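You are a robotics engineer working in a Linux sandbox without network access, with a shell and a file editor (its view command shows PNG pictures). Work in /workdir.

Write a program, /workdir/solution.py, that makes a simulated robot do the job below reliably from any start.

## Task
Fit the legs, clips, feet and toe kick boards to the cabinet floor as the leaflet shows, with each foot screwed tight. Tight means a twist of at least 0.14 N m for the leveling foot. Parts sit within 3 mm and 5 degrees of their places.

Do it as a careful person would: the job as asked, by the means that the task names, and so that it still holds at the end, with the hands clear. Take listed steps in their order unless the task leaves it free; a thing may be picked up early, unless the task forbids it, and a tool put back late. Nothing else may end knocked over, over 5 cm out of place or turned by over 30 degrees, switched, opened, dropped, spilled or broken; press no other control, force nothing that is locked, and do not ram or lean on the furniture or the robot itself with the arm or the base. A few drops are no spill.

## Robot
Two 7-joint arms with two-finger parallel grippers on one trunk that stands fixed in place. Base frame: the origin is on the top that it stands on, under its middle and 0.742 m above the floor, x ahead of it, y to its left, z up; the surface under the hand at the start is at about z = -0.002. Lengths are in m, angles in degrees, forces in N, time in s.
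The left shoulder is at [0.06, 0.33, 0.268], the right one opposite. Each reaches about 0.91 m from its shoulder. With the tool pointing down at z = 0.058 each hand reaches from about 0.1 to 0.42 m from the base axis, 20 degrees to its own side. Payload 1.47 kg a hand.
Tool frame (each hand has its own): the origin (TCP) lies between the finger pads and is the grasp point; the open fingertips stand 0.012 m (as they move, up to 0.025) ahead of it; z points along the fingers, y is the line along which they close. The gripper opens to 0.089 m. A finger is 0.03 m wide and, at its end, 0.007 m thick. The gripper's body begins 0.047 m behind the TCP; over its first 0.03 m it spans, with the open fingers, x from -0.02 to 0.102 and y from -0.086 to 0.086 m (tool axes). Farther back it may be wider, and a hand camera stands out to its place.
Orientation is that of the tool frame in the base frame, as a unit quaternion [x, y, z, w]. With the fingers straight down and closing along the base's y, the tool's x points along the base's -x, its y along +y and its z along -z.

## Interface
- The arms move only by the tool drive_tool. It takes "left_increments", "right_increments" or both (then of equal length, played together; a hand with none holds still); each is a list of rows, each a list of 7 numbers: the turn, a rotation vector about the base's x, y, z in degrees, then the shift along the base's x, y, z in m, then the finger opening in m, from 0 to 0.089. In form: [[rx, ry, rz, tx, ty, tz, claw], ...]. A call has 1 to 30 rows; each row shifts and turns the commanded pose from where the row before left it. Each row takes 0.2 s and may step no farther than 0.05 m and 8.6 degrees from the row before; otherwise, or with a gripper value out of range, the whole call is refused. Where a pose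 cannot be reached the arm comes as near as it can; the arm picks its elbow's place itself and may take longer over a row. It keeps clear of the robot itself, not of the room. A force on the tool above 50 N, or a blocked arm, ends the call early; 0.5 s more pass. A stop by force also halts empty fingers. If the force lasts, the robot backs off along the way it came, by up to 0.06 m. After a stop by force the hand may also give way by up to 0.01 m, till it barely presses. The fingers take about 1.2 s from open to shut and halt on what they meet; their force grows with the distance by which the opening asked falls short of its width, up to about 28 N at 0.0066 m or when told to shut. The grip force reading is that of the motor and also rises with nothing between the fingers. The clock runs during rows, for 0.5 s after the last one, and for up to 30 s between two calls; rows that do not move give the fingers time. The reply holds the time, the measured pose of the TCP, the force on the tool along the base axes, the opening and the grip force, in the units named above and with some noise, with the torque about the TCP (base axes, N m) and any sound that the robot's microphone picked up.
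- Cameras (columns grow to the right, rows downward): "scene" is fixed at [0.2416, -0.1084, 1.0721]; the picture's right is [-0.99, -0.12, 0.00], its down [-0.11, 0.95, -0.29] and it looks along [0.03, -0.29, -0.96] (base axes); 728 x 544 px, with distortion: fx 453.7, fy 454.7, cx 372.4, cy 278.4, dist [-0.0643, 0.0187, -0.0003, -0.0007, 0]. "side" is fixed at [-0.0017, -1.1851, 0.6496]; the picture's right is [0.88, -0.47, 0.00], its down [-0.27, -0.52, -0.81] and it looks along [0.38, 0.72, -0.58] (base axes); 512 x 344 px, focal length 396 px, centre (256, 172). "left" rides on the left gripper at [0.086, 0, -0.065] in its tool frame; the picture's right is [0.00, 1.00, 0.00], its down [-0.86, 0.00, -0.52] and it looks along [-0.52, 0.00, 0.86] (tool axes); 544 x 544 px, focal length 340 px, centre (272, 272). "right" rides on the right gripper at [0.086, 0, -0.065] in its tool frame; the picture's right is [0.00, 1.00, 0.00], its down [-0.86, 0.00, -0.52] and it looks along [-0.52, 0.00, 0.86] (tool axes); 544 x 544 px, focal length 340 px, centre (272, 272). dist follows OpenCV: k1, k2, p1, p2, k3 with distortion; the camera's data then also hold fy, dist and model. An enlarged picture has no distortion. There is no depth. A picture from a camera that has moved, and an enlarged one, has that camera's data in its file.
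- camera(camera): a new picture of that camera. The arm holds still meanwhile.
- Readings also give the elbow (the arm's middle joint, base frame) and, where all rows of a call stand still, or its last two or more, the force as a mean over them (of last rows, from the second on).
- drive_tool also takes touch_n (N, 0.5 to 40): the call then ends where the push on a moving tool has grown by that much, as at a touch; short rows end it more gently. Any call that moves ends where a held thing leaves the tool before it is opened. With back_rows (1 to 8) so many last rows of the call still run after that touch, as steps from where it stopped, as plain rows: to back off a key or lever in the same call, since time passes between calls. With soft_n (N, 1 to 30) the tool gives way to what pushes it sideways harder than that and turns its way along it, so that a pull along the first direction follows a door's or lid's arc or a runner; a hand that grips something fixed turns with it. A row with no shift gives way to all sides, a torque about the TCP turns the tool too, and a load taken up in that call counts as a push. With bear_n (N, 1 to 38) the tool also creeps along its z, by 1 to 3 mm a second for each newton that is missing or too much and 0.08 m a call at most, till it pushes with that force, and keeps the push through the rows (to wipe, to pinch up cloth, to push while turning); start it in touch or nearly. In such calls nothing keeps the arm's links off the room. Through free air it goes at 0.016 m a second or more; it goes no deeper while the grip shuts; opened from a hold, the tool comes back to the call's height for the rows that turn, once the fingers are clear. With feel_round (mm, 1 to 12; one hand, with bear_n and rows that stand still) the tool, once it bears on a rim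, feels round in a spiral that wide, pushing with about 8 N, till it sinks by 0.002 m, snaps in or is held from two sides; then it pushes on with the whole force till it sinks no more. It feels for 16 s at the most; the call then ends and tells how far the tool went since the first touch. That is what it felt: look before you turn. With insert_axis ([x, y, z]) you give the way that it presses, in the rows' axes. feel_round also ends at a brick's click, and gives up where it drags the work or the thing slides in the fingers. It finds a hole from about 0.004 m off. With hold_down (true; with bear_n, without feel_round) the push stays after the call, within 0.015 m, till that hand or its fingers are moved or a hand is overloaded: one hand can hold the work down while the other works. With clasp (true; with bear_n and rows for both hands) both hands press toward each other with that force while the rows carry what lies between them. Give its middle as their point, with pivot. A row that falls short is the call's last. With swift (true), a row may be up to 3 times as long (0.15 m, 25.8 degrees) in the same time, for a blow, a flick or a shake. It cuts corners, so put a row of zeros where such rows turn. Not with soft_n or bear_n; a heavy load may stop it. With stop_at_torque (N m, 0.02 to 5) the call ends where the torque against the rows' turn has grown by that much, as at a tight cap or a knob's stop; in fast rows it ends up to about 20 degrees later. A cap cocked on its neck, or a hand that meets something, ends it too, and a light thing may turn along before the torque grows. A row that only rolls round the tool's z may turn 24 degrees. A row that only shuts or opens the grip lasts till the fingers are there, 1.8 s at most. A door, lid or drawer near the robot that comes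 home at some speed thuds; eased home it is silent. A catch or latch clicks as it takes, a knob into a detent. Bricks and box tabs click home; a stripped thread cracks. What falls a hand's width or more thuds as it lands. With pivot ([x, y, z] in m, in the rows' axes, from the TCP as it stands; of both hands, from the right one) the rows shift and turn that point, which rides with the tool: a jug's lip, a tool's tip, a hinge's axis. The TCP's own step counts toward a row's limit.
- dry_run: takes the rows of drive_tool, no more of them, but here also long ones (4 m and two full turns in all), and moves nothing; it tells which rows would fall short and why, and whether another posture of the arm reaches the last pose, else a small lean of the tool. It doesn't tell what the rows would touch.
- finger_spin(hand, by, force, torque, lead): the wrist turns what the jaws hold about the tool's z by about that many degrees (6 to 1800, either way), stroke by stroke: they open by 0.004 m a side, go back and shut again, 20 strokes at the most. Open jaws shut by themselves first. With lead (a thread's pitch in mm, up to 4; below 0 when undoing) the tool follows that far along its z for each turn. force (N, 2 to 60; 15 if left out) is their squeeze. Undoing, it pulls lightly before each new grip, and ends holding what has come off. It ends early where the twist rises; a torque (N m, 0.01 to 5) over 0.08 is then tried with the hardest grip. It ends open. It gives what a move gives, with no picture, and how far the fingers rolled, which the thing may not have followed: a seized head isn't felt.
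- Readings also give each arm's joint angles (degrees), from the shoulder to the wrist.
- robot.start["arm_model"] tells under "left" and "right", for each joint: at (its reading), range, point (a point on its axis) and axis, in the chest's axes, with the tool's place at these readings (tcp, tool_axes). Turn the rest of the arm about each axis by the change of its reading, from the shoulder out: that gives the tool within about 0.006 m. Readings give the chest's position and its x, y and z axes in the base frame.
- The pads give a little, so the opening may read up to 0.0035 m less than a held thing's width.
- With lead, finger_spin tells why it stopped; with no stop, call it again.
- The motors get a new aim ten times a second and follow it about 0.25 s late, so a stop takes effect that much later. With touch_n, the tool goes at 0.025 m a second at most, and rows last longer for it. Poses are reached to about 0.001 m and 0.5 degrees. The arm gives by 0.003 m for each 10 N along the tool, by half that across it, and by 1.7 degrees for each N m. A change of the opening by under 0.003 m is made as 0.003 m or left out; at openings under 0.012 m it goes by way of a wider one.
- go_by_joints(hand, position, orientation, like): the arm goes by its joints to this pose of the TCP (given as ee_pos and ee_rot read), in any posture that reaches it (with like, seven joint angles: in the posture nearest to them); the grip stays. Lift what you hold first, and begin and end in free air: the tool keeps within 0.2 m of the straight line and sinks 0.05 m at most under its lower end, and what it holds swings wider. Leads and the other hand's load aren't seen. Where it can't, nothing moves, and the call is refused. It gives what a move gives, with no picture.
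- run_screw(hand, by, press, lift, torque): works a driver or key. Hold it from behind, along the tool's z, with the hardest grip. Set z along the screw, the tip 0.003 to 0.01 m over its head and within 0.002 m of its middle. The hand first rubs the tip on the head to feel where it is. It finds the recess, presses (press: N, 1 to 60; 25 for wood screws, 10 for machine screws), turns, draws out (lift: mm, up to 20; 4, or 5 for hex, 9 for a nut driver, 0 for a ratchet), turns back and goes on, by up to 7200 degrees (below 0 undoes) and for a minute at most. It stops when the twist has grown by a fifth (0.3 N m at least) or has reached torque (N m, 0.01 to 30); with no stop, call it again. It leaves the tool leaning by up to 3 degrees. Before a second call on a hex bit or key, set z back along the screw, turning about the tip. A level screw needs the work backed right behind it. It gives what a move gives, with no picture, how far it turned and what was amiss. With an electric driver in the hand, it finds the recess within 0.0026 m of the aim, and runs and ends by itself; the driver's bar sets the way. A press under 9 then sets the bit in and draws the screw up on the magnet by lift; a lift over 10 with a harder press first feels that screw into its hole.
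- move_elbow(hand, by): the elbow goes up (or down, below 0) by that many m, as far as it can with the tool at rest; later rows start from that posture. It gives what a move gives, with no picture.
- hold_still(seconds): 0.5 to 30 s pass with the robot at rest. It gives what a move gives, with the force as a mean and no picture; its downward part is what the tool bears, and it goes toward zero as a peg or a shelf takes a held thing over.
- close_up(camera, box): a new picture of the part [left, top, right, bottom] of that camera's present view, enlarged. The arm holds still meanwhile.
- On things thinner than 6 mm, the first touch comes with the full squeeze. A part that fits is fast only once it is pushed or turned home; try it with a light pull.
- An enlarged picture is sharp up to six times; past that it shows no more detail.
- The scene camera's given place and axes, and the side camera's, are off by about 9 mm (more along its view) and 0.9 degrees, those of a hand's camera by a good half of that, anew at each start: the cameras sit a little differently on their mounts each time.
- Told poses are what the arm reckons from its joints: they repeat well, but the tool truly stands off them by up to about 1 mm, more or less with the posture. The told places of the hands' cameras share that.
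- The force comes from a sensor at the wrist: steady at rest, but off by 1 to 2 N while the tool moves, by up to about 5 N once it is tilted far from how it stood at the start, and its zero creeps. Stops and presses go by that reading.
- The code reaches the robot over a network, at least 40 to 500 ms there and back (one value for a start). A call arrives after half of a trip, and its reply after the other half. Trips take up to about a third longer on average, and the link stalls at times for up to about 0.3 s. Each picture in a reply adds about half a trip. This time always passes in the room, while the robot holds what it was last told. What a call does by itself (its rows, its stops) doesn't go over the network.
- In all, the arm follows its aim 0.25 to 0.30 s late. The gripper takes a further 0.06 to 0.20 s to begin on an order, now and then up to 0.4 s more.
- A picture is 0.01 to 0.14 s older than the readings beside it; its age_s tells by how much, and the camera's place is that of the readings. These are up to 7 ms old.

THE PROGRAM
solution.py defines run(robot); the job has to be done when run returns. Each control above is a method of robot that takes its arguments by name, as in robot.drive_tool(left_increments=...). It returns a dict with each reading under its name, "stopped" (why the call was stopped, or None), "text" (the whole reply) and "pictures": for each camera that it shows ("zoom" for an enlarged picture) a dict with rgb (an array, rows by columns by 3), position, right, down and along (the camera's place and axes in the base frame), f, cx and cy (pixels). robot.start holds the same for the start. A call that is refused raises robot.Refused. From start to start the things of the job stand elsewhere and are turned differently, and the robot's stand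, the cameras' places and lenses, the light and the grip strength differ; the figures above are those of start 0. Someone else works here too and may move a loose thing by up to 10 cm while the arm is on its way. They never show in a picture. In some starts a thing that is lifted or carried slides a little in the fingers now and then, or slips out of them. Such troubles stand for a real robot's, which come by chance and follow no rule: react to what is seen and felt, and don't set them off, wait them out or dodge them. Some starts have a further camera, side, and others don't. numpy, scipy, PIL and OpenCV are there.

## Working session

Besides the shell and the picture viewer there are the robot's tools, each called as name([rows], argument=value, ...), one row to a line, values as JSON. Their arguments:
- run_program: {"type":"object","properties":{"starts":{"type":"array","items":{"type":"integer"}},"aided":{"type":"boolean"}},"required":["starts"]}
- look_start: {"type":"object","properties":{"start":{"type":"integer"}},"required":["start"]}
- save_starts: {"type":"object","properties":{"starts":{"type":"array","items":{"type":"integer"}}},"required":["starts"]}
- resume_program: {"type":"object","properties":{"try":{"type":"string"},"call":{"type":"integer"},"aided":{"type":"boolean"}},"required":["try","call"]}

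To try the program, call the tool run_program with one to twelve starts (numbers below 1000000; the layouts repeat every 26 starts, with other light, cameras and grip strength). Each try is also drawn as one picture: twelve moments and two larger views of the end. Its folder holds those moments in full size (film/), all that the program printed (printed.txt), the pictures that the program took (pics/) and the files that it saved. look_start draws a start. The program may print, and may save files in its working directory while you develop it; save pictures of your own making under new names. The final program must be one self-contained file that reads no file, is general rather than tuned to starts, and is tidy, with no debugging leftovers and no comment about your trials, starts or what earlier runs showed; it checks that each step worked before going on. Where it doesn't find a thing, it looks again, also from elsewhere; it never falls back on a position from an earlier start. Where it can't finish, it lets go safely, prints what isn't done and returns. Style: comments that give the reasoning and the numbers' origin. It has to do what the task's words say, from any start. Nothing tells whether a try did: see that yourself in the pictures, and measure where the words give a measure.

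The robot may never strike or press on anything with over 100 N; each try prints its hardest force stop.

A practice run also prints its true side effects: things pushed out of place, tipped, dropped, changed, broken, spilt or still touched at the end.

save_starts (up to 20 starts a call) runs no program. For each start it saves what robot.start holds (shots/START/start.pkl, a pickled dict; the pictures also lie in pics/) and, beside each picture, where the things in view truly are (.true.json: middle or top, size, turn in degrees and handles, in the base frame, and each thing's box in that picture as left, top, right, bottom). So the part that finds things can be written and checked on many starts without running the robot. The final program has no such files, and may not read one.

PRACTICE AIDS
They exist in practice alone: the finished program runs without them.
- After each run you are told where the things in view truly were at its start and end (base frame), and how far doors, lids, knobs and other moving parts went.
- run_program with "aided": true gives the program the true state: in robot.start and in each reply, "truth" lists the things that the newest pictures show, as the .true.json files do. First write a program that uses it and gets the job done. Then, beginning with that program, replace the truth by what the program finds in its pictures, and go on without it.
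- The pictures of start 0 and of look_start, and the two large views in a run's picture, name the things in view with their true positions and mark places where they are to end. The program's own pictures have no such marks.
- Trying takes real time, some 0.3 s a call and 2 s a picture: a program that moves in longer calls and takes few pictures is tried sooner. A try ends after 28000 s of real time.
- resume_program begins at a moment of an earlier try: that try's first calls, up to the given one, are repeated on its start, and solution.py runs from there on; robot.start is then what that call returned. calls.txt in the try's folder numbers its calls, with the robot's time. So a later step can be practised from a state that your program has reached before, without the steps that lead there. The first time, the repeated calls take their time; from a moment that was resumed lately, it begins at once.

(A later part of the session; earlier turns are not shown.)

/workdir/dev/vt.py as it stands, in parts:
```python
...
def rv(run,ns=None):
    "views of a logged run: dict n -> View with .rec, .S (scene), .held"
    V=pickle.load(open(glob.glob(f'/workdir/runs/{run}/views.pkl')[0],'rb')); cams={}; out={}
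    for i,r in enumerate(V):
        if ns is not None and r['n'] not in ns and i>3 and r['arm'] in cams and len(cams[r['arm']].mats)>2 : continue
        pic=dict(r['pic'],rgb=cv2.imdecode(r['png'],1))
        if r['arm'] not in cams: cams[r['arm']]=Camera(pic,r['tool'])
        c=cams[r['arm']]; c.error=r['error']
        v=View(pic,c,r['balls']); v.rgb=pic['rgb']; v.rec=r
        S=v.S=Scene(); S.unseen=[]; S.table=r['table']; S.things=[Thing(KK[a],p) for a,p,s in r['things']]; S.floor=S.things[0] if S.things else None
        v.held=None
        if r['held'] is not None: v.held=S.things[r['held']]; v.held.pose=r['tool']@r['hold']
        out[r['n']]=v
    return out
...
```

run_program(starts=[333,334,335,336,337,338,339,340,341,342])

```text
start 333: the simulator could not run this start; take another

start 334: the simulator could not run this start; take another

start 335: the simulator could not run this start; take another

start 336: the simulator could not run this start; take another

start 337: the simulator could not run this start; take another

start 338: the simulator could not run this start; take another

start 339: the simulator could not run this start; take another

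start 340: the simulator could not run this start; take another

start 341: the simulator could not run this start; take another

start 342: the simulator could not run this start; take another
```

```bash
cd /workdir; ls -la runs | tail -14; ls -la runs/054_* 2>/dev/null | head -30; uptime; free -m; df -h /workdir /tmp | tail -2; md5sum solution.py; ps aux --sort=-%mem | head -8 | cut -c1-160
```

```text
drwxr-xr-x   4 agent agent  4096 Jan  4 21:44 053_start329
drwxr-xr-x   4 agent agent  4096 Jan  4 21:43 053_start330
drwxr-xr-x   4 agent agent  4096 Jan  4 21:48 053_start331
drwxr-xr-x   4 agent agent  4096 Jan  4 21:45 053_start332
drwxr-xr-x   4 agent agent  4096 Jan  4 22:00 054_start333
drwxr-xr-x   4 agent agent  4096 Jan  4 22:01 054_start334
drwxr-xr-x   4 agent agent  4096 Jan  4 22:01 054_start335
drwxr-xr-x   4 agent agent  4096 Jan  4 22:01 054_start336
drwxr-xr-x   4 agent agent  4096 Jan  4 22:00 054_start337
drwxr-xr-x   4 agent agent  4096 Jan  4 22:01 054_start338
drwxr-xr-x   4 agent agent  4096 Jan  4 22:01 054_start339
drwxr-xr-x   4 agent agent  4096 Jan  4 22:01 054_start340
drwxr-xr-x   4 agent agent  4096 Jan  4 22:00 054_start341
drwxr-xr-x   4 agent agent  4096 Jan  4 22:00 054_start342
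runs/054_start333:
total 164
drwxr-xr-x   4 agent agent   4096 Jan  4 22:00 .
drwxr-xr-x 225 agent agent  12288 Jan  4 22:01 ..
drwxr-xr-x   2 agent agent  20480 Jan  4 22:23 .link
drwxr-xr-x   2 agent agent   4096 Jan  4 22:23 pics
-rw-r--r--   1 agent agent      0 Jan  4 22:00 printed.txt
-rw-r--r--   1 agent agent 119310 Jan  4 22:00 solution.py

runs/054_start334:
total 172
drwxr-xr-x   4 agent agent   4096 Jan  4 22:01 .
drwxr-xr-x 225 agent agent  12288 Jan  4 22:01 ..
drwxr-xr-x   2 agent agent  20480 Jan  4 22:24 .link
drwxr-xr-x   2 agent agent  12288 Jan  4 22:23 pics
-rw-r--r--   1 agent agent     37 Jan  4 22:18 printed.txt
-rw-r--r--   1 agent agent 119310 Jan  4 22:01 solution.py

runs/054_start335:
total 172
drwxr-xr-x   4 agent agent   4096 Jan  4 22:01 .
drwxr-xr-x 225 agent agent  12288 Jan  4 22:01 ..
drwxr-xr-x   2 agent agent  20480 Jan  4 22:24 .link
drwxr-xr-x   2 agent agent  12288 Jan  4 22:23 pics
-rw-r--r--   1 agent agent     81 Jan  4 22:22 printed.txt
-rw-r--r--   1 agent agent 119310 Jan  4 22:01 solution.py

runs/054_start336:
total 168
drwxr-xr-x   4 agent agent   4096 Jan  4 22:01 .
 22:24:25 up  2:38,  0 users,  load average: 0.59, 0.75, 1.72
               total        used        free      shared  buff/cache   available
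Mem:            3984         337        3599          13         286        3647
Swap:              0           0           0
/dev/vda        252G  5.9G   76G   8% /
/dev/vda        252G  5.9G   76G   8% /
600262f2e638097c05de0899f2f87f00  solution.py
USER       PID %CPU %MEM    VSZ   RSS TTY      STAT START   TIME COMMAND
root         1  0.5  0.3  66536 14364 ?        S<Ll 19:45   0:53 /process_api --firecracker-init --addr 0.0.0.0:2024 --max-ws-buffer-size 32768 --block-local-co
agent     2421  0.0  0.1   5872  4852 ?        Ss   19:47   0:00 bash /dev/fd/3
agent     4628  0.0  0.1   7112  4208 ?        R    22:24   0:00 ps aux --sort=-%mem
agent     4630  0.0  0.0   7696  3332 ?        S    22:24   0:00 cut -c1-160
agent     4629  0.0  0.0   7696  3240 ?        S    22:24   0:00 head -8
agent     4615  0.0  0.0   5872  3036 ?        S    22:24   0:00 bash /dev/fd/3
```

```bash
cd /workdir && for d in runs/054_*; do echo "$d pics $(ls $d/pics/*.png | wc -l) last $(ls -t --time-style=+%T -l $d/pics/*.png | head -1 | awk '{print $6,$7}' | sed 's#runs/.*/##') | $(tr '\n' ' ' < $d/printed.txt)"; done
```

```text
runs/054_start333 pics 83 last 00:00:00 000_left.png | 
runs/054_start334 pics 88 last 00:00:00 000_left.png | Setback: a foot is not where it was. 
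runs/054_start335 pics 94 last 00:00:00 000_left.png | Setback: a foot slipped out of the fingers. Setback: a foot is not where it was. 
runs/054_start336 pics 86 last 00:00:00 000_left.png | 
runs/054_start337 pics 101 last 00:00:00 000_left.png | Setback: a leg slipped out of the fingers. Setback: a leg slipped out of the fingers. 
runs/054_start338 pics 88 last 00:00:00 000_left.png | 
runs/054_start339 pics 101 last 00:00:00 000_left.png | Setback: a leg did not go in. Setback: a leg is not where it was. Setback: a clip is not where it was. 
runs/054_start340 pics 89 last 00:00:00 000_left.png | Setback: the right arm has no clear way. 
runs/054_start341 pics 91 last 00:00:00 000_left.png | Setback: a clip is not where it was. 
runs/054_start342 pics 89 last 00:00:00 000_left.png | Setback: a clip is not where it was. 
```

run_program(starts=[343,344,345,346,347,348,349,350,351,352])

```text
start 343: the program ran to its end; ended at 1168 s after 567 calls; force stops 1, the hardest at 50 N; side effects: none; picture: runs/055_start343/film.png
truly, at the start (base frame, m): cabinet floor middle [0.348, -0.359, 0.012], turned -85.0 degrees; cabinet leg middle [0.415, -0.079, 0.035], turned -79.0 degrees; toe kick clip middle [0.194, -0.788, -0.001], turned -110.0 degrees; cabinet leg middle [0.216, 0.037, 0.035], turned 48.0 degrees; toe kick clip middle [0.086, -0.717, -0.001], turned -174.0 degrees; cabinet leg middle [0.139, -0.219, 0.035], turned 20.0 degrees; toe kick clip middle [0.13, -0.498, -0.001], turned -178.0 degrees; cabinet leg middle [0.359, -0.042, 0.035], turned 42.0 degrees; toe kick clip middle [0.448, -0.788, -0.001], turned 26.0 degrees; toe kick board middle [0.194, -0.066, 0.037], turned 1.0 degrees; toe kick board middle [0.34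, -0.55, 0.042], turned 11.0 degrees; leveling foot middle [0.277, -0.742, 0.01], turned 106.0 degrees; leveling foot middle [0.343, -0.737, 0.01], turned -84.0 degrees; leveling foot middle [0.397, -0.66, 0.015], turned -89.0 degrees; leveling foot middle [0.469, -0.658, 0.015], turned -89.0 degrees; leaflet middle [0.584, -0.136, 0.125], turned 92.0 degrees
truly, at the end (base frame, m): cabinet floor middle [0.349, -0.36, 0.012], turned -85.0 degrees; cabinet leg middle [0.29, -0.275, 0.056], turned -85.0 degrees; toe kick clip middle [0.42, -0.444, 0.039], turned 95.0 degrees; cabinet leg middle [0.41, -0.445, 0.056], turned 95.0 degrees; toe kick clip middle [0.28, -0.276, 0.039], turned -84.0 degrees; cabinet leg middle [0.394, -0.266, 0.056], turned -175.0 degrees; toe kick clip middle [0.404, -0.265, 0.039], turned 95.0 degrees; cabinet leg middle [0.306, -0.454, 0.056], turned 95.0 degrees; toe kick clip middle [0.296, -0.455, 0.039], turned -85.0 degrees; toe kick board middle [0.257, -0.368, 0.055], turned -85.0 degrees; toe kick board middle [0.443, -0.351, 0.055], turned 95.0 degrees; leveling foot middle [0.41, -0.445, 0.095], turned 2.0 degrees; leveling foot middle [0.306, -0.454, 0.095], turned 53.0 degrees; leveling foot middle [0.394, -0.266, 0.095], turned 15.0 degrees; leveling foot middle [0.29, -0.275, 0.095], turned 107.0 degrees
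All parts are fitted.

start 344: the program ran to its end; ended at 1779 s after 740 calls; force stops 0; side effects: none; picture: runs/055_start344/film.png
truly, at the start (base frame, m): cabinet floor middle [0.373, -0.313, 0.015], turned -85.0 degrees; cabinet leg middle [0.145, -0.06, 0.038], turned -62.0 degrees; toe kick clip middle [0.221, -0.796, 0.003], turned -30.0 degrees; cabinet leg middle [0.279, 0.089, 0.038], turned -28.0 degrees; toe kick clip middle [0.316, -0.742, 0.003], turned 140.0 degrees; cabinet leg middle [0.087, -0.238, 0.038], turned -145.0 degrees; toe kick clip middle [0.133, -0.522, 0.003], turned -101.0 degrees; cabinet leg middle [0.096, -0.132, 0.038], turned 118.0 degrees; toe kick clip middle [0.435, -0.787, 0.003], turned 68.0 degrees; toe kick board middle [0.339, -0.15, 0.046], turned -173.0 degrees; toe kick board middle [0.38, -0.555, 0.046], turned -3.0 degrees; leveling foot middle [0.147, -0.447, 0.013], turned -112.0 degrees; leveling foot middle [0.456, -0.709, 0.013], turned 97.0 degrees; leveling foot middle [0.16, -0.717, 0.013], turned 25.0 degrees; leveling foot middle [0.491, -0.627, 0.018], turned -85.0 degrees; leaflet middle [0.588, -0.116, 0.128], turned 95.0 degrees
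truly, at the end (base frame, m): cabinet floor middle [0.374, -0.311, 0.015], turned -85.0 degrees; cabinet leg middle [0.33, -0.405, 0.059], turned 4.0 degrees; toe kick clip middle [0.32, -0.406, 0.042], turned -86.0 degrees; cabinet leg middle [0.434, -0.397, 0.059], turned 5.0 degrees; toe kick clip middle [0.304, -0.226, 0.042], turned -87.0 degrees; toe kick clip middle [0.444, -0.396, 0.042], turned 95.0 degrees; cabinet leg middle [0.418, -0.217, 0.059], turned -177.0 degrees; toe kick clip middle [0.429, -0.217, 0.042], turned 94.0 degrees; toe kick board middle [0.28, -0.319, 0.059], turned -85.0 degrees; toe kick board middle [0.469, -0.304, 0.059], turned 95.0 degrees; leveling foot middle [0.435, -0.393, 0.119], turned -137.0 degrees; leveling foot middle [0.418, -0.217, 0.098], turned -130.0 degrees; leveling foot middle [0.33, -0.405, 0.098], turned 115.0 degrees; leveling foot middle [0.315, -0.226, 0.098], turned -40.0 degrees
Setback: a foot slipped out of the fingers.
Setback: a foot is not where it was.
Setback: a foot turns without getting tight.
Setback: a foot turns without getting tight.
Not fitted: foot (1 of them).

start 345: the program ran to its end; ended at 1838 s after 808 calls; force stops 0; side effects: none; picture: runs/055_start345/film.png
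truly, at the start (base frame, m): cabinet floor middle [0.335, -0.095, 0.011], turned -86.0 degrees; cabinet leg middle [0.16, -0.141, 0.034], turned -57.0 degrees; toe kick clip middle [0.341, -0.548, -0.002], turned -170.0 degrees; cabinet leg middle [0.336, 0.173, 0.034], turned 120.0 degrees; toe kick clip middle [0.214, -0.534, -0.002], turned -49.0 degrees; cabinet leg middle [0.339, 0.247, 0.034], turned 132.0 degrees; toe kick clip middle [0.408, -0.53, -0.002], turned 101.0 degrees; cabinet leg middle [0.151, 0.139, 0.034], turned -25.0 degrees; toe kick clip middle [0.481, -0.458, -0.002], turned -2.0 degrees; toe kick board middle [0.314, 0.1, 0.041], turned -176.0 degrees; toe kick board middle [0.301, -0.28, 0.041], turned 12.0 degrees; leveling foot middle [0.095, -0.52, 0.009], turned -91.0 degrees; leveling foot middle [0.416, -0.456, 0.009], turned 4.0 degrees; leveling foot middle [0.167, -0.412, 0.006], turned -34.0 degrees; leveling foot middle [0.421, -0.391, 0.014], turned -84.0 degrees; leaflet middle [0.559, 0.123, 0.124], turned 97.0 degrees
truly, at the end (base frame, m): cabinet floor middle [0.336, -0.095, 0.011], turned -86.0 degrees; cabinet leg middle [0.394, -0.181, 0.055], turned 4.0 degrees; toe kick clip middle [0.392, -0.001, 0.038], turned 92.0 degrees; cabinet leg middle [0.382, -0.001, 0.055], turned 92.0 degrees; toe kick clip middle [0.404, -0.18, 0.037], turned 94.0 degrees; cabinet leg middle [0.29, -0.188, 0.055], turned 2.0 degrees; toe kick clip middle [0.279, -0.188, 0.037], turned -88.0 degrees; cabinet leg middle [0.278, -0.008, 0.055], turned -88.0 degrees; toe kick clip middle [0.267, -0.009, 0.037], turned -88.0 degrees; toe kick board middle [0.43, -0.089, 0.054], turned 94.0 degrees; toe kick board middle [0.242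, -0.101, 0.054], turned -86.0 degrees; leveling foot middle [0.29, -0.188, 0.094], turned 41.0 degrees; leveling foot middle [0.382, -0.001, 0.094], turned 1.0 degrees; leveling foot middle [0.278, -0.008, 0.094], turned 164.0 degrees; leveling foot middle [0.394, -0.181, 0.094], turned 4.0 degrees; short brown tile middle [0.14, 0.533, -0.004], turned -86.0 degrees
Setback: a leg slipped out of the fingers.
All parts are fitted.

start 346: the program ran to its end; ended at 1264 s after 624 calls; force stops 0; side effects: none; picture: runs/055_start346/film.png
truly, at the start (base frame, m): cabinet floor middle [0.336, -0.209, 0.017], turned -77.0 degrees; cabinet leg middle [0.102, -0.195, 0.04], turned -139.0 degrees; toe kick clip middle [0.117, -0.588, 0.004], turned 6.0 degrees; cabinet leg middle [0.085, -0.007, 0.04], turned -82.0 degrees; toe kick clip middle [0.357, -0.6, 0.004], turned 0.0 degrees; cabinet leg middle [0.325, 0.111, 0.04], turned 130.0 degrees; toe kick clip middle [0.213, -0.682, 0.004], turned -40.0 degrees; cabinet leg middle [0.148, 0.103, 0.04], turned -162.0 degrees; toe kick clip middle [0.434, -0.631, 0.004], turned -139.0 degrees; toe kick board middle [0.295, -0.03, 0.047], turned -178.0 degrees; toe kick board middle [0.357, -0.417, 0.047], turned 14.0 degrees; leveling foot middle [0.127, -0.426, 0.015], turned -169.0 degrees; leveling foot middle [0.168, -0.284, 0.015], turned -91.0 degrees; leveling foot middle [0.29, -0.594, 0.015], turned -161.0 degrees; leveling foot middle [0.479, -0.481, 0.02], turned -84.0 degrees; leaflet middle [0.566, 0.032, 0.13], turned 96.0 degrees
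truly, at the end (base frame, m): cabinet floor middle [0.335, -0.21, 0.017], turned -77.0 degrees; cabinet leg middle [0.305, -0.309, 0.061], turned 12.0 degrees; toe kick clip middle [0.295, -0.312, 0.043], turned -77.0 degrees; cabinet leg middle [0.366, -0.111, 0.061], turned 12.0 degrees; toe kick clip middle [0.254, -0.136, 0.043], turned -77.0 degrees; cabinet leg middle [0.406, -0.286, 0.061], turned -167.0 degrees; toe kick clip middle [0.417, -0.284, 0.043], turned 103.0 degrees; cabinet leg middle [0.264, -0.134, 0.061], turned 103.0 degrees; toe kick clip middle [0.376, -0.108, 0.043], turned 102.0 degrees; toe kick board middle [0.428, -0.189, 0.06], turned 103.0 degrees; toe kick board middle [0.245, -0.231, 0.06], turned -77.0 degrees; leveling foot middle [0.305, -0.309, 0.1], turned -96.0 degrees; leveling foot middle [0.406, -0.286, 0.1], turned 83.0 degrees; leveling foot middle [0.264, -0.134, 0.1], turned -63.0 degrees; leveling foot middle [0.366, -0.111, 0.1], turned 12.0 degrees
Setback: a leg slipped out of the fingers.
All parts are fitted.

start 347: the program ran to its end; ended at 1624 s after 747 calls; force stops 0; side effects: none; picture: runs/055_start347/film.png
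truly, at the start (base frame, m): cabinet floor middle [0.327, 0.033, 0.016], turned -89.0 degrees; cabinet leg middle [0.093, -0.027, 0.039], turned -45.0 degrees; toe kick clip middle [0.115, -0.218, 0.004], turned -63.0 degrees; cabinet leg middle [0.202, 0.351, 0.039], turned 89.0 degrees; toe kick clip middle [0.365, -0.418, 0.004], turned 90.0 degrees; cabinet leg middle [0.323, 0.476, 0.039], turned -90.0 degrees; toe kick clip middle [0.323, -0.324, 0.004], turned 97.0 degrees; cabinet leg middle [0.133, 0.185, 0.039], turned -6.0 degrees; toe kick clip middle [0.202, -0.398, 0.004], turned 119.0 degrees; toe kick board middle [0.342, 0.257, 0.047], turned 178.0 degrees; toe kick board middle [0.329, -0.164, 0.047], turned 3.0 degrees; leveling foot middle [0.127, -0.103, 0.014], turned 0.0 degrees; leveling foot middle [0.448, -0.419, 0.014], turned -50.0 degrees; leveling foot middle [0.382, -0.26, 0.019], turned -89.0 degrees; leveling foot middle [0.447, -0.196, 0.018], turned -176.0 degrees; leaflet middle [0.606, -0.208, 0.129], turned -85.0 degrees
truly, at the end (base frame, m): cabinet floor middle [0.328, 0.034, 0.016], turned -89.0 degrees; cabinet leg middle [0.278, -0.057, 0.06], turned -90.0 degrees; toe kick clip middle [0.264, 0.123, 0.043], turned -90.0 degrees; cabinet leg middle [0.274, 0.123, 0.06], turned -180.0 degrees; toe kick clip middle [0.268, -0.057, 0.043], turned -90.0 degrees; cabinet leg middle [0.383, -0.055, 0.06], turned 1.0 degrees; toe kick clip middle [0.389, 0.125, 0.043], turned 90.0 degrees; cabinet leg middle [0.378, 0.125, 0.06], turned -90.0 degrees; toe kick clip middle [0.393, -0.055, 0.043], turned 91.0 degrees; toe kick board middle [0.423, 0.036, 0.06], turned 92.0 degrees; toe kick board middle [0.234, 0.031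, 0.06], turned -89.0 degrees; leveling foot middle [0.378, 0.125, 0.099], turned 82.0 degrees; leveling foot middle [0.383, -0.055, 0.099], turned 36.0 degrees; leveling foot middle [0.278, -0.057, 0.099], turned 102.0 degrees; leveling foot middle [0.274, 0.123, 0.099], turned -147.0 degrees; short brown tile middle [0.217, 0.696, 0.002], turned -92.0 degrees
Setback: the left arm has no clear way.
Setback: the hand has no room at the foot.
Setback: a foot is not where it was.
All parts are fitted.

start 348: the program ran to its end; ended at 1154 s after 606 calls; force stops 0; side effects: none; picture: runs/055_start348/film.png
truly, at the start (base frame, m): cabinet floor middle [0.286, -0.208, 0.015], turned 86.0 degrees; cabinet leg middle [0.116, -0.167, 0.038], turned 54.0 degrees; toe kick clip middle [0.159, -0.547, 0.002], turned -89.0 degrees; cabinet leg middle [0.386, 0.096, 0.038], turned 121.0 degrees; toe kick clip middle [0.097, -0.438, 0.002], turned 37.0 degrees; cabinet leg middle [0.449, 0.05, 0.038], turned 26.0 degrees; toe kick clip middle [0.318, -0.664, 0.002], turned -38.0 degrees; cabinet leg middle [0.275, 0.167, 0.038], turned 28.0 degrees; toe kick clip middle [0.355, -0.583, 0.002], turned 93.0 degrees; toe kick board middle [0.215, 0.003, 0.045], turned 175.0 degrees; toe kick board middle [0.309, -0.408, 0.045], turned -11.0 degrees; leveling foot middle [-0.001, -0.528, 0.013], turned 89.0 degrees; leveling foot middle [0.248, -0.595, 0.013], turned 8.0 degrees; leveling foot middle [0.186, -0.672, 0.013], turned 147.0 degrees; leveling foot middle [0.398, -0.498, 0.018], turned -93.0 degrees; leaflet middle [0.586, -0.024, 0.128], turned 85.0 degrees
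truly, at the end (base frame, m): cabinet floor middle [0.287, -0.207, 0.015], turned 86.0 degrees; cabinet leg middle [0.228, -0.293, 0.059], turned -5.0 degrees; toe kick clip middle [0.218, -0.293, 0.041], turned -95.0 degrees; cabinet leg middle [0.332, -0.3, 0.059], turned 84.0 degrees; toe kick clip middle [0.231, -0.113, 0.042], turned -95.0 degrees; cabinet leg middle [0.241, -0.114, 0.059], turned -5.0 degrees; toe kick clip middle [0.343, -0.302, 0.042], turned 84.0 degrees; cabinet leg middle [0.345, -0.121, 0.059], turned 85.0 degrees; toe kick clip middle [0.355, -0.122, 0.042], turned 85.0 degrees; toe kick board middle [0.193, -0.202, 0.058], turned -94.0 degrees; toe kick board middle [0.38, -0.214, 0.058], turned 86.0 degrees; leveling foot middle [0.332, -0.3, 0.098], turned -101.0 degrees; leveling foot middle [0.241, -0.114, 0.098], turned -3.0 degrees; leveling foot middle [0.345, -0.121, 0.098], turned -44.0 degrees; leveling foot middle [0.228, -0.293, 0.098], turned 59.0 degrees
All parts are fitted.

start 349: the program ran to its end; ended at 1438 s after 625 calls; force stops 0; side effects: none; picture: runs/055_start349/film.png
truly, at the start (base frame, m): cabinet floor middle [0.313, -0.028, 0.015], turned -81.0 degrees; cabinet leg middle [0.073, 0.059, 0.038], turned -161.0 degrees; toe kick clip middle [0.147, -0.419, 0.002], turned -46.0 degrees; cabinet leg middle [0.192, 0.234, 0.038], turned 36.0 degrees; toe kick clip middle [0.131, -0.498, 0.002], turned -83.0 degrees; cabinet leg middle [0.288, 0.409, 0.038], turned -116.0 degrees; toe kick clip middle [0.41, -0.476, 0.002], turned -64.0 degrees; cabinet leg middle [0.326, 0.25, 0.038], turned 170.0 degrees; toe kick clip middle [0.454, -0.391, 0.002], turned -8.0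 degrees; toe kick board middle [0.295, 0.148, 0.045], turned -179.0 degrees; toe kick board middle [0.353, -0.219, 0.045], turned 5.0 degrees; leveling foot middle [0.312, -0.435, 0.013], turned 9.0 degrees; leveling foot middle [0.153, -0.183, 0.013], turned 3.0 degrees; leveling foot middle [0.289, -0.508, 0.013], turned 120.0 degrees; leveling foot middle [0.373, -0.362, 0.01], turned -67.0 degrees; leaflet middle [0.608, -0.278, 0.128], turned -84.0 degrees
truly, at the end (base frame, m): cabinet floor middle [0.312, -0.028, 0.015], turned -81.0 degrees; cabinet leg middle [0.275, -0.126, 0.059], turned -81.0 degrees; toe kick clip middle [0.236, 0.05, 0.041], turned -81.0 degrees; cabinet leg middle [0.246, 0.052, 0.059], turned -81.0 degrees; toe kick clip middle [0.389, -0.108, 0.042], turned 99.0 degrees; cabinet leg middle [0.35, 0.069, 0.059], turned -82.0 degrees; toe kick clip middle [0.265, -0.127, 0.041], turned -81.0 degrees; cabinet leg middle [0.378, -0.109, 0.059], turned -171.0 degrees; toe kick clip middle [0.36, 0.07, 0.041], turned 98.0 degrees; toe kick board middle [0.22, -0.043, 0.058], turned -81.0 degrees; toe kick board middle [0.407, -0.014, 0.058], turned 99.0 degrees; leveling foot middle [0.275, -0.126, 0.098], turned 179.0 degrees; leveling foot middle [0.378, -0.109, 0.098], turned -9.0 degrees; leveling foot middle [0.35, 0.069, 0.098], turned 122.0 degrees; leveling foot middle [0.246, 0.052, 0.098], turned -156.0 degrees; short brown tile middle [0.159, 0.617, 0.0], turned -88.0 degrees
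All parts are fitted.

start 350: the program ran to its end; ended at 1556 s after 751 calls; force stops 1, the hardest at 50 N; side effects: none; picture: runs/055_start350/film.png
truly, at the start (base frame, m): cabinet floor middle [0.342, -0.355, 0.017], turned -83.0 degrees; cabinet leg middle [0.147, -0.269, 0.04], turned -149.0 degrees; toe kick clip middle [0.115, -0.593, 0.005], turned 12.0 degrees; cabinet leg middle [0.301, 0.075, 0.04], turned -73.0 degrees; toe kick clip middle [0.347, -0.772, 0.005], turned -12.0 degrees; cabinet leg middle [0.231, -0.043, 0.04], turned -93.0 degrees; toe kick clip middle [0.407, -0.718, 0.005], turned 7.0 degrees; cabinet leg middle [0.08, -0.141, 0.04], turned -155.0 degrees; toe kick clip middle [0.483, -0.695, 0.005], turned -10.0 degrees; toe kick board middle [0.288, -0.15, 0.048], turned 180.0 degrees; toe kick board middle [0.346, -0.53, 0.048], turned 9.0 degrees; leveling foot middle [0.179, -0.451, 0.015], turned -44.0 degrees; leveling foot middle [0.475, -0.788, 0.015], turned 90.0 degrees; leveling foot middle [0.139, -0.814, 0.015], turned 34.0 degrees; leveling foot middle [0.264, -0.768, 0.015], turned 29.0 degrees; leaflet middle [0.568, -0.106, 0.13], turned 96.0 degrees
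truly, at the end (base frame, m): cabinet floor middle [0.363, -0.332, 0.017], turned -83.0 degrees; cabinet leg middle [0.427, -0.415, 0.061], turned -82.0 degrees; toe kick clip middle [0.437, -0.414, 0.044], turned 98.0 degrees; cabinet leg middle [0.301, -0.25, 0.061], turned -173.0 degrees; toe kick clip middle [0.313, -0.43, 0.044], turned -83.0 degrees; cabinet leg middle [0.404, -0.236, 0.061], turned -84.0 degrees; toe kick clip middle [0.29, -0.251, 0.044], turned -83.0 degrees; cabinet leg middle [0.324, -0.429, 0.061], turned 97.0 degrees; toe kick clip middle [0.414, -0.235, 0.044], turned 96.0 degrees; toe kick board middle [0.27, -0.344, 0.061], turned -83.0 degrees; toe kick board middle [0.458, -0.32, 0.061], turned 98.0 degrees; leveling foot middle [0.427, -0.415, 0.101], turned 136.0 degrees; leveling foot middle [0.404, -0.236, 0.101], turned 2.0 degrees; leveling foot middle [0.301, -0.25, 0.101], turned -145.0 degrees; leveling foot middle [0.324, -0.429, 0.101], turned -146.0 degrees
Setback: a cabinet floor is not where it was.
Setback: a leg slipped out of the fingers.
Setback: a board slipped out of the fingers.
All parts are fitted.

start 351: the program ran to its end; ended at 1345 s after 621 calls; force stops 0; side effects: none; picture: runs/055_start351/film.png
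truly, at the start (base frame, m): cabinet floor middle [0.359, -0.171, 0.012], turned -84.0 degrees; cabinet leg middle [0.298, 0.096, 0.035], turned -12.0 degrees; toe kick clip middle [0.226, -0.676, 0.0], turned -22.0 degrees; cabinet leg middle [0.433, 0.06, 0.035], turned 44.0 degrees; toe kick clip middle [0.1, -0.568, 0.0], turned 86.0 degrees; cabinet leg middle [0.308, 0.158, 0.035], turned -43.0 degrees; toe kick clip middle [0.398, -0.569, 0.0], turned -87.0 degrees; cabinet leg middle [0.411, 0.119, 0.035], turned -125.0 degrees; toe kick clip middle [0.492, -0.585, 0.0], turned 15.0 degrees; toe kick board middle [0.093, 0.142, 0.038], turned -180.0 degrees; toe kick board middle [0.304, -0.388, 0.043], turned 8.0 degrees; leveling foot middle [0.494, -0.665, 0.01], turned -104.0 degrees; leveling foot middle [0.263, -0.45, 0.014], turned -169.0 degrees; leveling foot middle [0.291, -0.6, 0.01], turned 16.0 degrees; leveling foot middle [0.173, -0.499, 0.007], turned -5.0 degrees; leaflet middle [0.575, 0.026, 0.125], turned 97.0 degrees
truly, at the end (base frame, m): cabinet floor middle [0.362, -0.169, 0.012], turned -85.0 degrees; cabinet leg middle [0.318, -0.264, 0.056], turned 5.0 degrees; toe kick clip middle [0.308, -0.265, 0.039], turned -84.0 degrees; cabinet leg middle [0.405, -0.075, 0.056], turned 5.0 degrees; toe kick clip middle [0.416, -0.074, 0.039], turned 95.0 degrees; cabinet leg middle [0.422, -0.254, 0.056], turned 5.0 degrees; toe kick clip middle [0.433, -0.253, 0.039], turned 95.0 degrees; cabinet leg middle [0.301, -0.085, 0.056], turned 95.0 degrees; toe kick clip middle [0.291, -0.086, 0.039], turned -85.0 degrees; toe kick board middle [0.269, -0.18, 0.056], turned -85.0 degrees; toe kick board middle [0.456, -0.16, 0.056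], turned 96.0 degrees; leveling foot middle [0.318, -0.264, 0.095], turned 33.0 degrees; leveling foot middle [0.301, -0.085, 0.095], turned -159.0 degrees; leveling foot middle [0.422, -0.254, 0.095], turned -162.0 degrees; leveling foot middle [0.405, -0.075, 0.095], turned 79.0 degrees
All parts are fitted.

start 352: the program ran to its end; ended at 1718 s after 767 calls; force stops 0; side effects: none; picture: runs/055_start352/film.png
truly, at the start (base frame, m): cabinet floor middle [0.352, -0.035, 0.011], turned -88.0 degrees; cabinet leg middle [0.049, 0.124, 0.034], turned 10.0 degrees; toe kick clip middle [0.131, -0.418, -0.002], turned -78.0 degrees; cabinet leg middle [0.344, 0.304, 0.034], turned 158.0 degrees; toe kick clip middle [0.317, -0.422, -0.002], turned 81.0 degrees; cabinet leg middle [0.411, 0.332, 0.034], turned 21.0 degrees; toe kick clip middle [0.251, -0.504, -0.002], turned 158.0 degrees; cabinet leg middle [0.127, 0.164, 0.034], turned 86.0 degrees; toe kick clip middle [0.441, -0.516, -0.002], turned 159.0 degrees; toe kick board middle [0.33, 0.14, 0.041], turned -174.0 degrees; toe kick board middle [0.274, -0.218, 0.041], turned 4.0 degrees; leveling foot middle [0.131, -0.153, 0.009], turned -48.0 degrees; leveling foot middle [0.287, -0.322, 0.014], turned -92.0 degrees; leveling foot middle [0.385, -0.285, 0.006], turned 70.0 degrees; leveling foot middle [0.408, -0.435, 0.009], turned -63.0 degrees; leaflet middle [0.607, -0.281, 0.124], turned -85.0 degrees
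truly, at the end (base frame, m): cabinet floor middle [0.353, -0.034, 0.011], turned -88.0 degrees; cabinet leg middle [0.304, -0.126, 0.055], turned 91.0 degrees; toe kick clip middle [0.287, 0.054, 0.038], turned -89.0 degrees; cabinet leg middle [0.408, -0.122, 0.055], turned -179.0 degrees; toe kick clip middle [0.418, -0.122, 0.038], turned 90.0 degrees; cabinet leg middle [0.401, 0.058, 0.055], turned -90.0 degrees; toe kick clip middle [0.412, 0.059, 0.038], turned 90.0 degrees; cabinet leg middle [0.297, 0.054, 0.055], turned 1.0 degrees; toe kick clip middle [0.294, -0.126, 0.038], turned -89.0 degrees; toe kick board middle [0.447, -0.032, 0.054], turned 92.0 degrees; toe kick board middle [0.259, -0.038, 0.054], turned -88.0 degrees; leveling foot middle [0.408, -0.122, 0.094], turned 86.0 degrees; leveling foot middle [0.304, -0.126, 0.094], turned 96.0 degrees; leveling foot middle [0.297, 0.054, 0.094], turned -4.0 degrees; leveling foot middle [0.401, 0.058, 0.094], turned 113.0 degrees; short brown tile middle [0.243, 0.607, -0.004], turned -86.0 degrees
Setback: a foot is not where it was.
Setback: a foot slipped out of the fingers.
Setback: the hand met something on its way down.
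Setback: the hand met something on its way down.
All parts are fitted.
```

```bash
cd /workdir; head -c 600 runs/055_start344/calls.txt; wc -l runs/055_start344/calls.txt; ls runs/055_start344/pics | grep png | tr '\n' ' ' | sed 's/_right.png/r/g; s/_left.png/l/g'
```

```text
1 2.7 s go_by_joints
2 4.0 s hold_still
3 7.3 s go_by_joints
4 8.7 s hold_still
5 9.0 s camera
6 12.6 s go_by_joints
7 13.9 s hold_still
8 14.3 s camera
9 16.9 s go_by_joints
10 18.3 s hold_still
11 18.6 s camera
12 21.4 s go_by_joints
13 22.8 s hold_still
14 23.1 s camera
15 26.1 s go_by_joints
16 27.4 s hold_still
17 27.7 s camera
18 30.4 s go_by_joints
19 31.7 s hold_still
20 32.0 s camera
21 34.8 s go_by_joints
22 36.6 s go_by_joints
23 38.0 s hold_still
24 39.8 s go_by_joints
25 41.1 s hold_still
26 41.4 s camera
27 44.2 s go_by_joints
28 45.5 s hold_still
29 45.8 s camera
30 48.3 s go_by740 runs/055_start344/calls.txt
000l 000r 000_scene.png 000_side.png 006l 010l 014l 017l 021l 025l 032r 036r 040r 043r 047r 051r 054r 058r 062r 073l 082r 087r 091r 095r 107r 110r 114r 117r 122r 125r 132r 134r 143r 146r 149r 155r 158r 164r 169r 171r 178r 180r 187r 190r 192r 199r 209r 211r 218r 220r 227r 232r 234r 241r 243r 252r 255r 257r 264r 266r 275r 279r 281r 288r 290r 298r 302r 304r 311r 313r 322r 326r 328r 336r 340r 345r 348r 352r 355r 360r 362r 370r 372r 377r 381r 385r 388r 392r 396r 400r 402r 453r 456r 460r 464r 469r 471r 521r 524r 528r 532r 536r 538r 545r 547r 553r 556r 558r 597r 600r 603r 610r 612r 617r 620r 622r 682r 686r 688r 694r 696r 701r 704r 706r 746r 750r 752r 759r 761r 768r 771r 773r 780r 782r 790r 793r 796r 799r 802r 
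```

View /workdir/runs/055_start344/film.png

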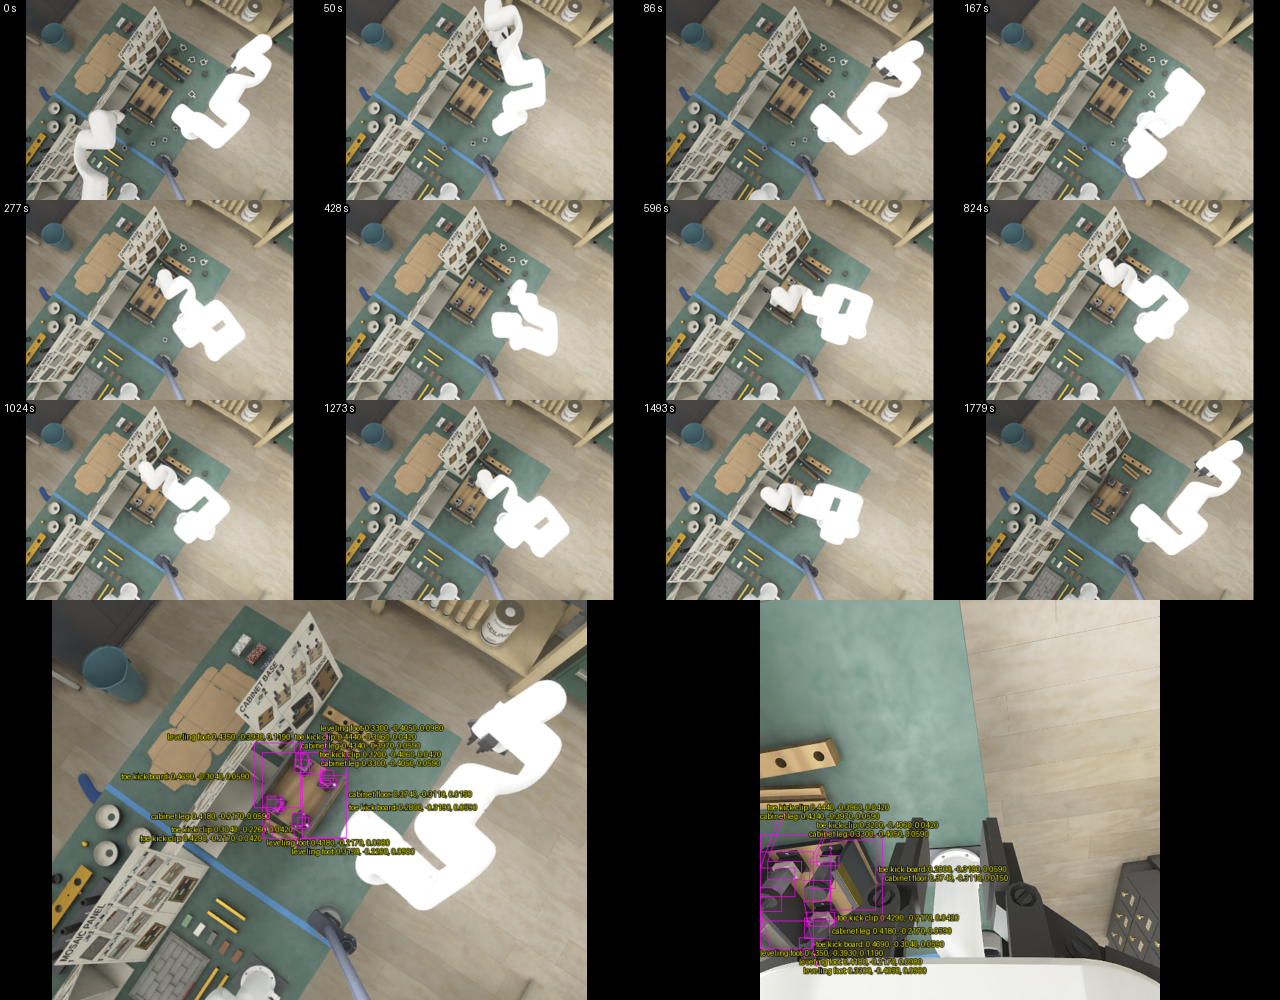

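```bash
cd /workdir && cat dev/mont.py; P=runs/055_start344/pics; python3 dev/mont.py v/a.jpg 5 0.55 $(for n in 322 326 328 336 340 345 348 352 355 360 362 370 372 377 381 385 388 392 396 400; do echo $P/${n}_right.png; done)
```

```text
import sys,cv2,numpy as np
# mont.py out cols scale files...
out=sys.argv[1];cols=int(sys.argv[2]);sc=float(sys.argv[3])
ims=[]
for f in sys.argv[4:]:
    crop=None
    if ':' in f:
        f,c=f.split(':');crop=list(map(int,c.split(',')))
    im=cv2.imread(f)
    if crop: im=im[crop[1]:crop[3],crop[0]:crop[2]]
    im=cv2.resize(im,None,fx=sc,fy=sc,interpolation=cv2.INTER_CUBIC if sc>1 else cv2.INTER_AREA)
    cv2.putText(im,f[-28:],(2,12),0,0.4,(0,0,255),1)
    ims.append(im)
h=max(i.shape[0] for i in ims);w=max(i.shape[1] for i in ims)
rows=(len(ims)+cols-1)//cols
M=np.zeros((rows*h,cols*w,3),np.uint8)
for k,i in enumerate(ims):
    M[k//cols*h:k//cols*h+i.shape[0],k%cols*w:k%cols*w+i.shape[1]]=i
cv2.imwrite(out,M)
```

View /workdir/v/a.jpg

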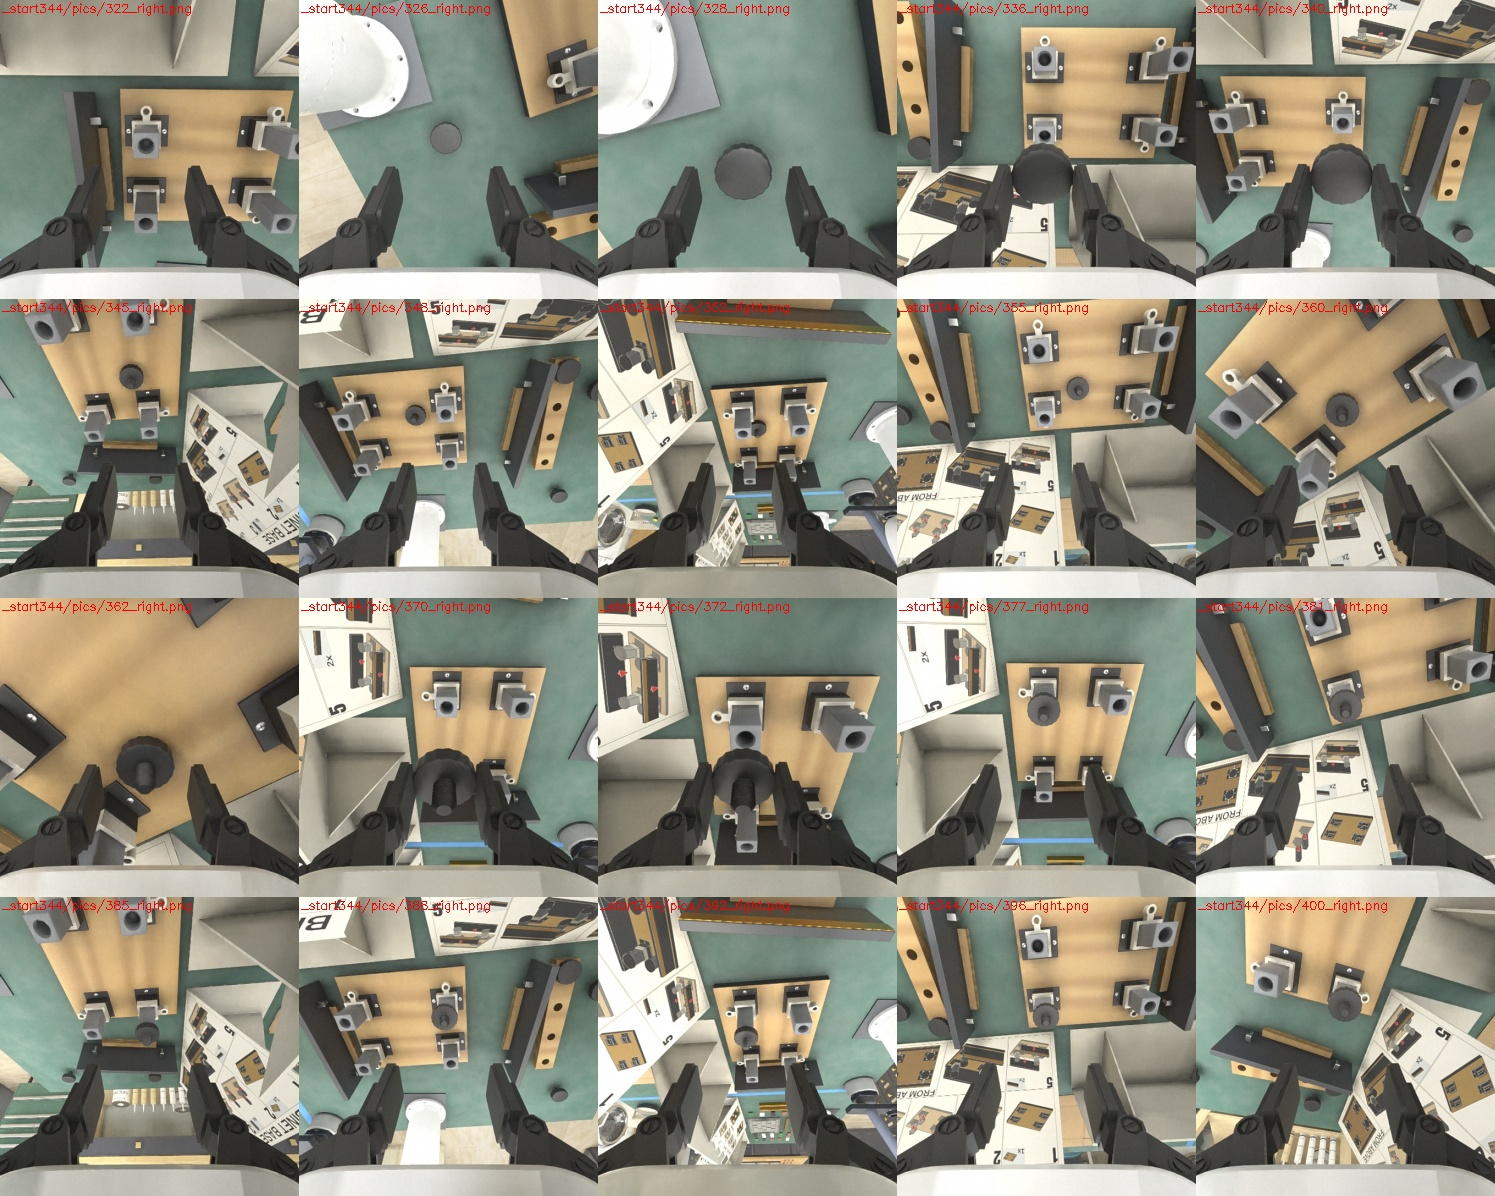

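```bash
cd /workdir && cat dev/vt.py | head -60; cat runs/055_start344/pics/362_right.json; sed -n 1,25p dev/t_plan.py; ls -la runs/*/views.pkl | awk '{print $9,int($5/1e6)}' | sed 's#runs/##; s#/views.pkl##; s/_start/_/' | tr '\n' ';'
```

```text
import sys,pickle,time,glob; sys.path.insert(0,'/workdir/dev')
from sol import *
import sol
np.set_printoptions(precision=2,suppress=True,linewidth=170)
KN={'floor':FLOOR,'leg':LEG,'clip':CLIP,'foot':FOOT,'board':BOARD,'holder':HOLDER,'stand':STAND,'leaflet':LEAFLET}
def tpose(t):
    k=KN.get(t['name'].split()[-1])
    if k is None: return None,None
    T=shift(*1000*np.array(t['centre']))@turn('z',t['yaw']-(90 if k is CLIP else 0))@shift(*-k.middle)
    return k,T
def robot_balls(v):
    B=[]
    for a in (Arm('right',-1),Arm('left',1)):
        c,r=a.shells(a.frames(v['joints'][a.name])); h=hand_balls(v['width'][a.name])
        B+=[np.c_[c[0],r],np.c_[apply(v['tool'][a.name],h[:,:3]),h[:,3]]]
    return np.vstack(B)
def load(n):
    f=glob.glob(f'/workdir/runs/01[01]_start{n}/survey.pkl')[0]; V,t0=pickle.load(open(f,'rb')); cams={}; views=[]; truth={}
    for v in V:
        if v['arm'] not in cams: cams[v['arm']]=Camera(v['pic'],v['tool'][v['arm']])
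        w=View(v['pic'],cams[v['arm']],robot_balls(v)); w.rgb=v['pic']['rgb']; w.raw=v; views.append(w)
        for t in v['truth']: truth[t['name'],tuple(np.round(t['centre'],2))]=t
    return views,cams,list(truth.values())
def draw(view,things,blocks=(),sc=2,crop=None,size=None):
    im=cv2.resize(view.rgb[...,::-1].copy(),None,fx=sc,fy=sc,interpolation=cv2.INTER_CUBIC)
    for t in things:
        P,_=view.outline(t.kind,t.pose,[b for o in things if o is not t for b in o.blocks()]+list(blocks))
        for p in (view.project(P)[0] if len(P) else ()): cv2.circle(im,tuple(int(x*16) for x in (p+.5)*sc-.5),16,(0,0,255),-1,cv2.LINE_AA,4)
    if crop is not None:
        p,d=view.project(np.array(crop)); r=int(size*view.f/d*sc/2)
        im=cv2.getRectSubPix(im,(2*r,2*r),tuple(map(float,p*sc)))
    return im
def sheet(ims,cols,px,name='/workdir/v/a.jpg'):
    ims=[cv2.resize(i,(px,px),interpolation=cv2.INTER_AREA) for i in ims]; ims+=[ims[0]*0]*(-len(ims)%cols)
    cv2.imwrite(name,np.vstack([np.hstack(ims[i:i+cols]) for i in range(0,len(ims),cols)]))
AREA=((-70,-950),(560,560))
KK={k.name:k for k in KN.values()}
def ld(n):
    views,cams,truth=load(n)
    th,err=pickle.load(open(f'/tmp/fit{n}.pkl','rb'))
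    for k,c in cams.items(): c.error=err[k]
    [v.mark_robot() for v in views]
    S=Scene(); S.unseen=[]; S.things=[Thing(KK[a],p) for a,p in th]; S.floor=S.things[0]; S.table=S.floor.pose[2,3]
    return views,S,truth
_MC={}
def rv(run,ns=None):
    "views of a logged run: dict n -> View with .rec, .S (scene), .held"
    V=pickle.load(open(glob.glob(f'/workdir/runs/{run}/views.pkl')[0],'rb')); cams={}; out={}
    for i,r in enumerate(V):
        if ns is not None and r['n'] not in ns and i>3 and r['arm'] in cams and len(cams[r['arm']].mats)>2 : continue
        pic=dict(r['pic'],rgb=cv2.imdecode(r['png'],1))
        if r['arm'] not in cams: cams[r['arm']]=Camera(pic,r['tool'])
        c=cams[r['arm']]; c.error=r['error']
        v=View(pic,c,r['balls']); v.rgb=pic['rgb']; v.rec=r
        S=v.S=Scene(); S.unseen=[]; S.table=r['table']; S.things=[Thing(KK[a],p) for a,p,s in r['things']]; S.floor=S.things[0] if S.things else None
        v.held=None
        if r['held'] is not None: v.held=S.things[r['held']]; v.held.pose=r['tool']@r['hold']
        out[r['n']]=v
    return out
def ldany(n):
{"position": [0.326, -0.2826, 0.1237], "right": [0.5486, 0.8361, -0.0014], "down": [0.7102, -0.465, 0.5287], "along": [0.4414, -0.2911, -0.8488], "f": 340.0, "cx": 272.0, "cy": 272.0, "age_s": 0.018}import sys; sys.path.insert(0,'/workdir/dev')
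from vt import *
import os
class Rb: start=pickle.load(open('/workdir/shots/0/start.pkl','rb'))
def setup(n):
    views,S=ldany(n); M=Mover(Rb,S); w=Watcher(S,M); S.mat=w.map_mat(views); P=Planner(S,M)
    for a in M.arms: a.joints=a.parked
    return S,M,P
def main(n):
    S,M,P=setup(n); t0=time.time(); L=['']; UP=[]
    def go(a,q):
        o=M.other(a)
        if q is not a.parked and o.joints is not o.parked: go(o,o.parked)
        for i in range(6):
            r=M.route(a,q,not i)
            if r: break
        if not r or i: print(a.joints.round(),q.round(),M.room(a,[a.joints,q],a.load(),S.blocks(a.held)),a.held)
        if r and a.held:
            Q=[a.joints]+r; W=a.frames(np.vstack([np.linspace(x,y,12) for x,y in zip(Q,Q[1:])]))[:,6,:3,3]; UP.append(int(W[:,2].max()-W[[0,-1],2].max()))
        L[0]+='NOWAY' if not r else '~'*i+('+%d'%(len(r)-1) if len(r)>2 else ''); a.joints=q
    def do(p,goal):
        a=p.arm; a.width=p.grip.width+GAPE; go(a,P.approach(a,p.thing,p.thing.pose,p.grip).high)
        if goal is not None:
            a.held,a.grip,a.width=p.thing,p.grip,p.grip.width; go(a,P.approach(a,p.thing,goal,p.grip).high); a.held=None; a.width+=GAPE
    p=P.roomier_floor()
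013_0 12;013_13 27;013_7 21;013_8 12;014_13 9;015_13 9;016_13 11;018_0 13;018_8 12;019_13 0;020_13 0;021_0 15;021_3 29;021_5 19;021_8 21;022_0 24;022_3 12;022_5 25;023_0 27;023_26 13;023_52 14;023_78 10;024_26 0;025_26 0;026_26 0;027_26 1;028_26 4;029_32 21;035_105 30;035_110 30;036_105 20;036_110 23;036_111 26;036_113 37;036_115 23;036_121 39;036_154 17;040_116 10;042_217 11;044_265 37;047_291 38;048_295 0;049_298 31;051_310 7;052_308 54;052_313 45;052_314 58;052_315 67;052_316 53;052_318 62;052_319 57;052_320 59;052_321 68;052_322 56;053_323 52;053_324 54;053_325 47;053_326 46;053_327 42;053_328 59;053_329 51;053_330 47;053_331 65;053_332 45;
```

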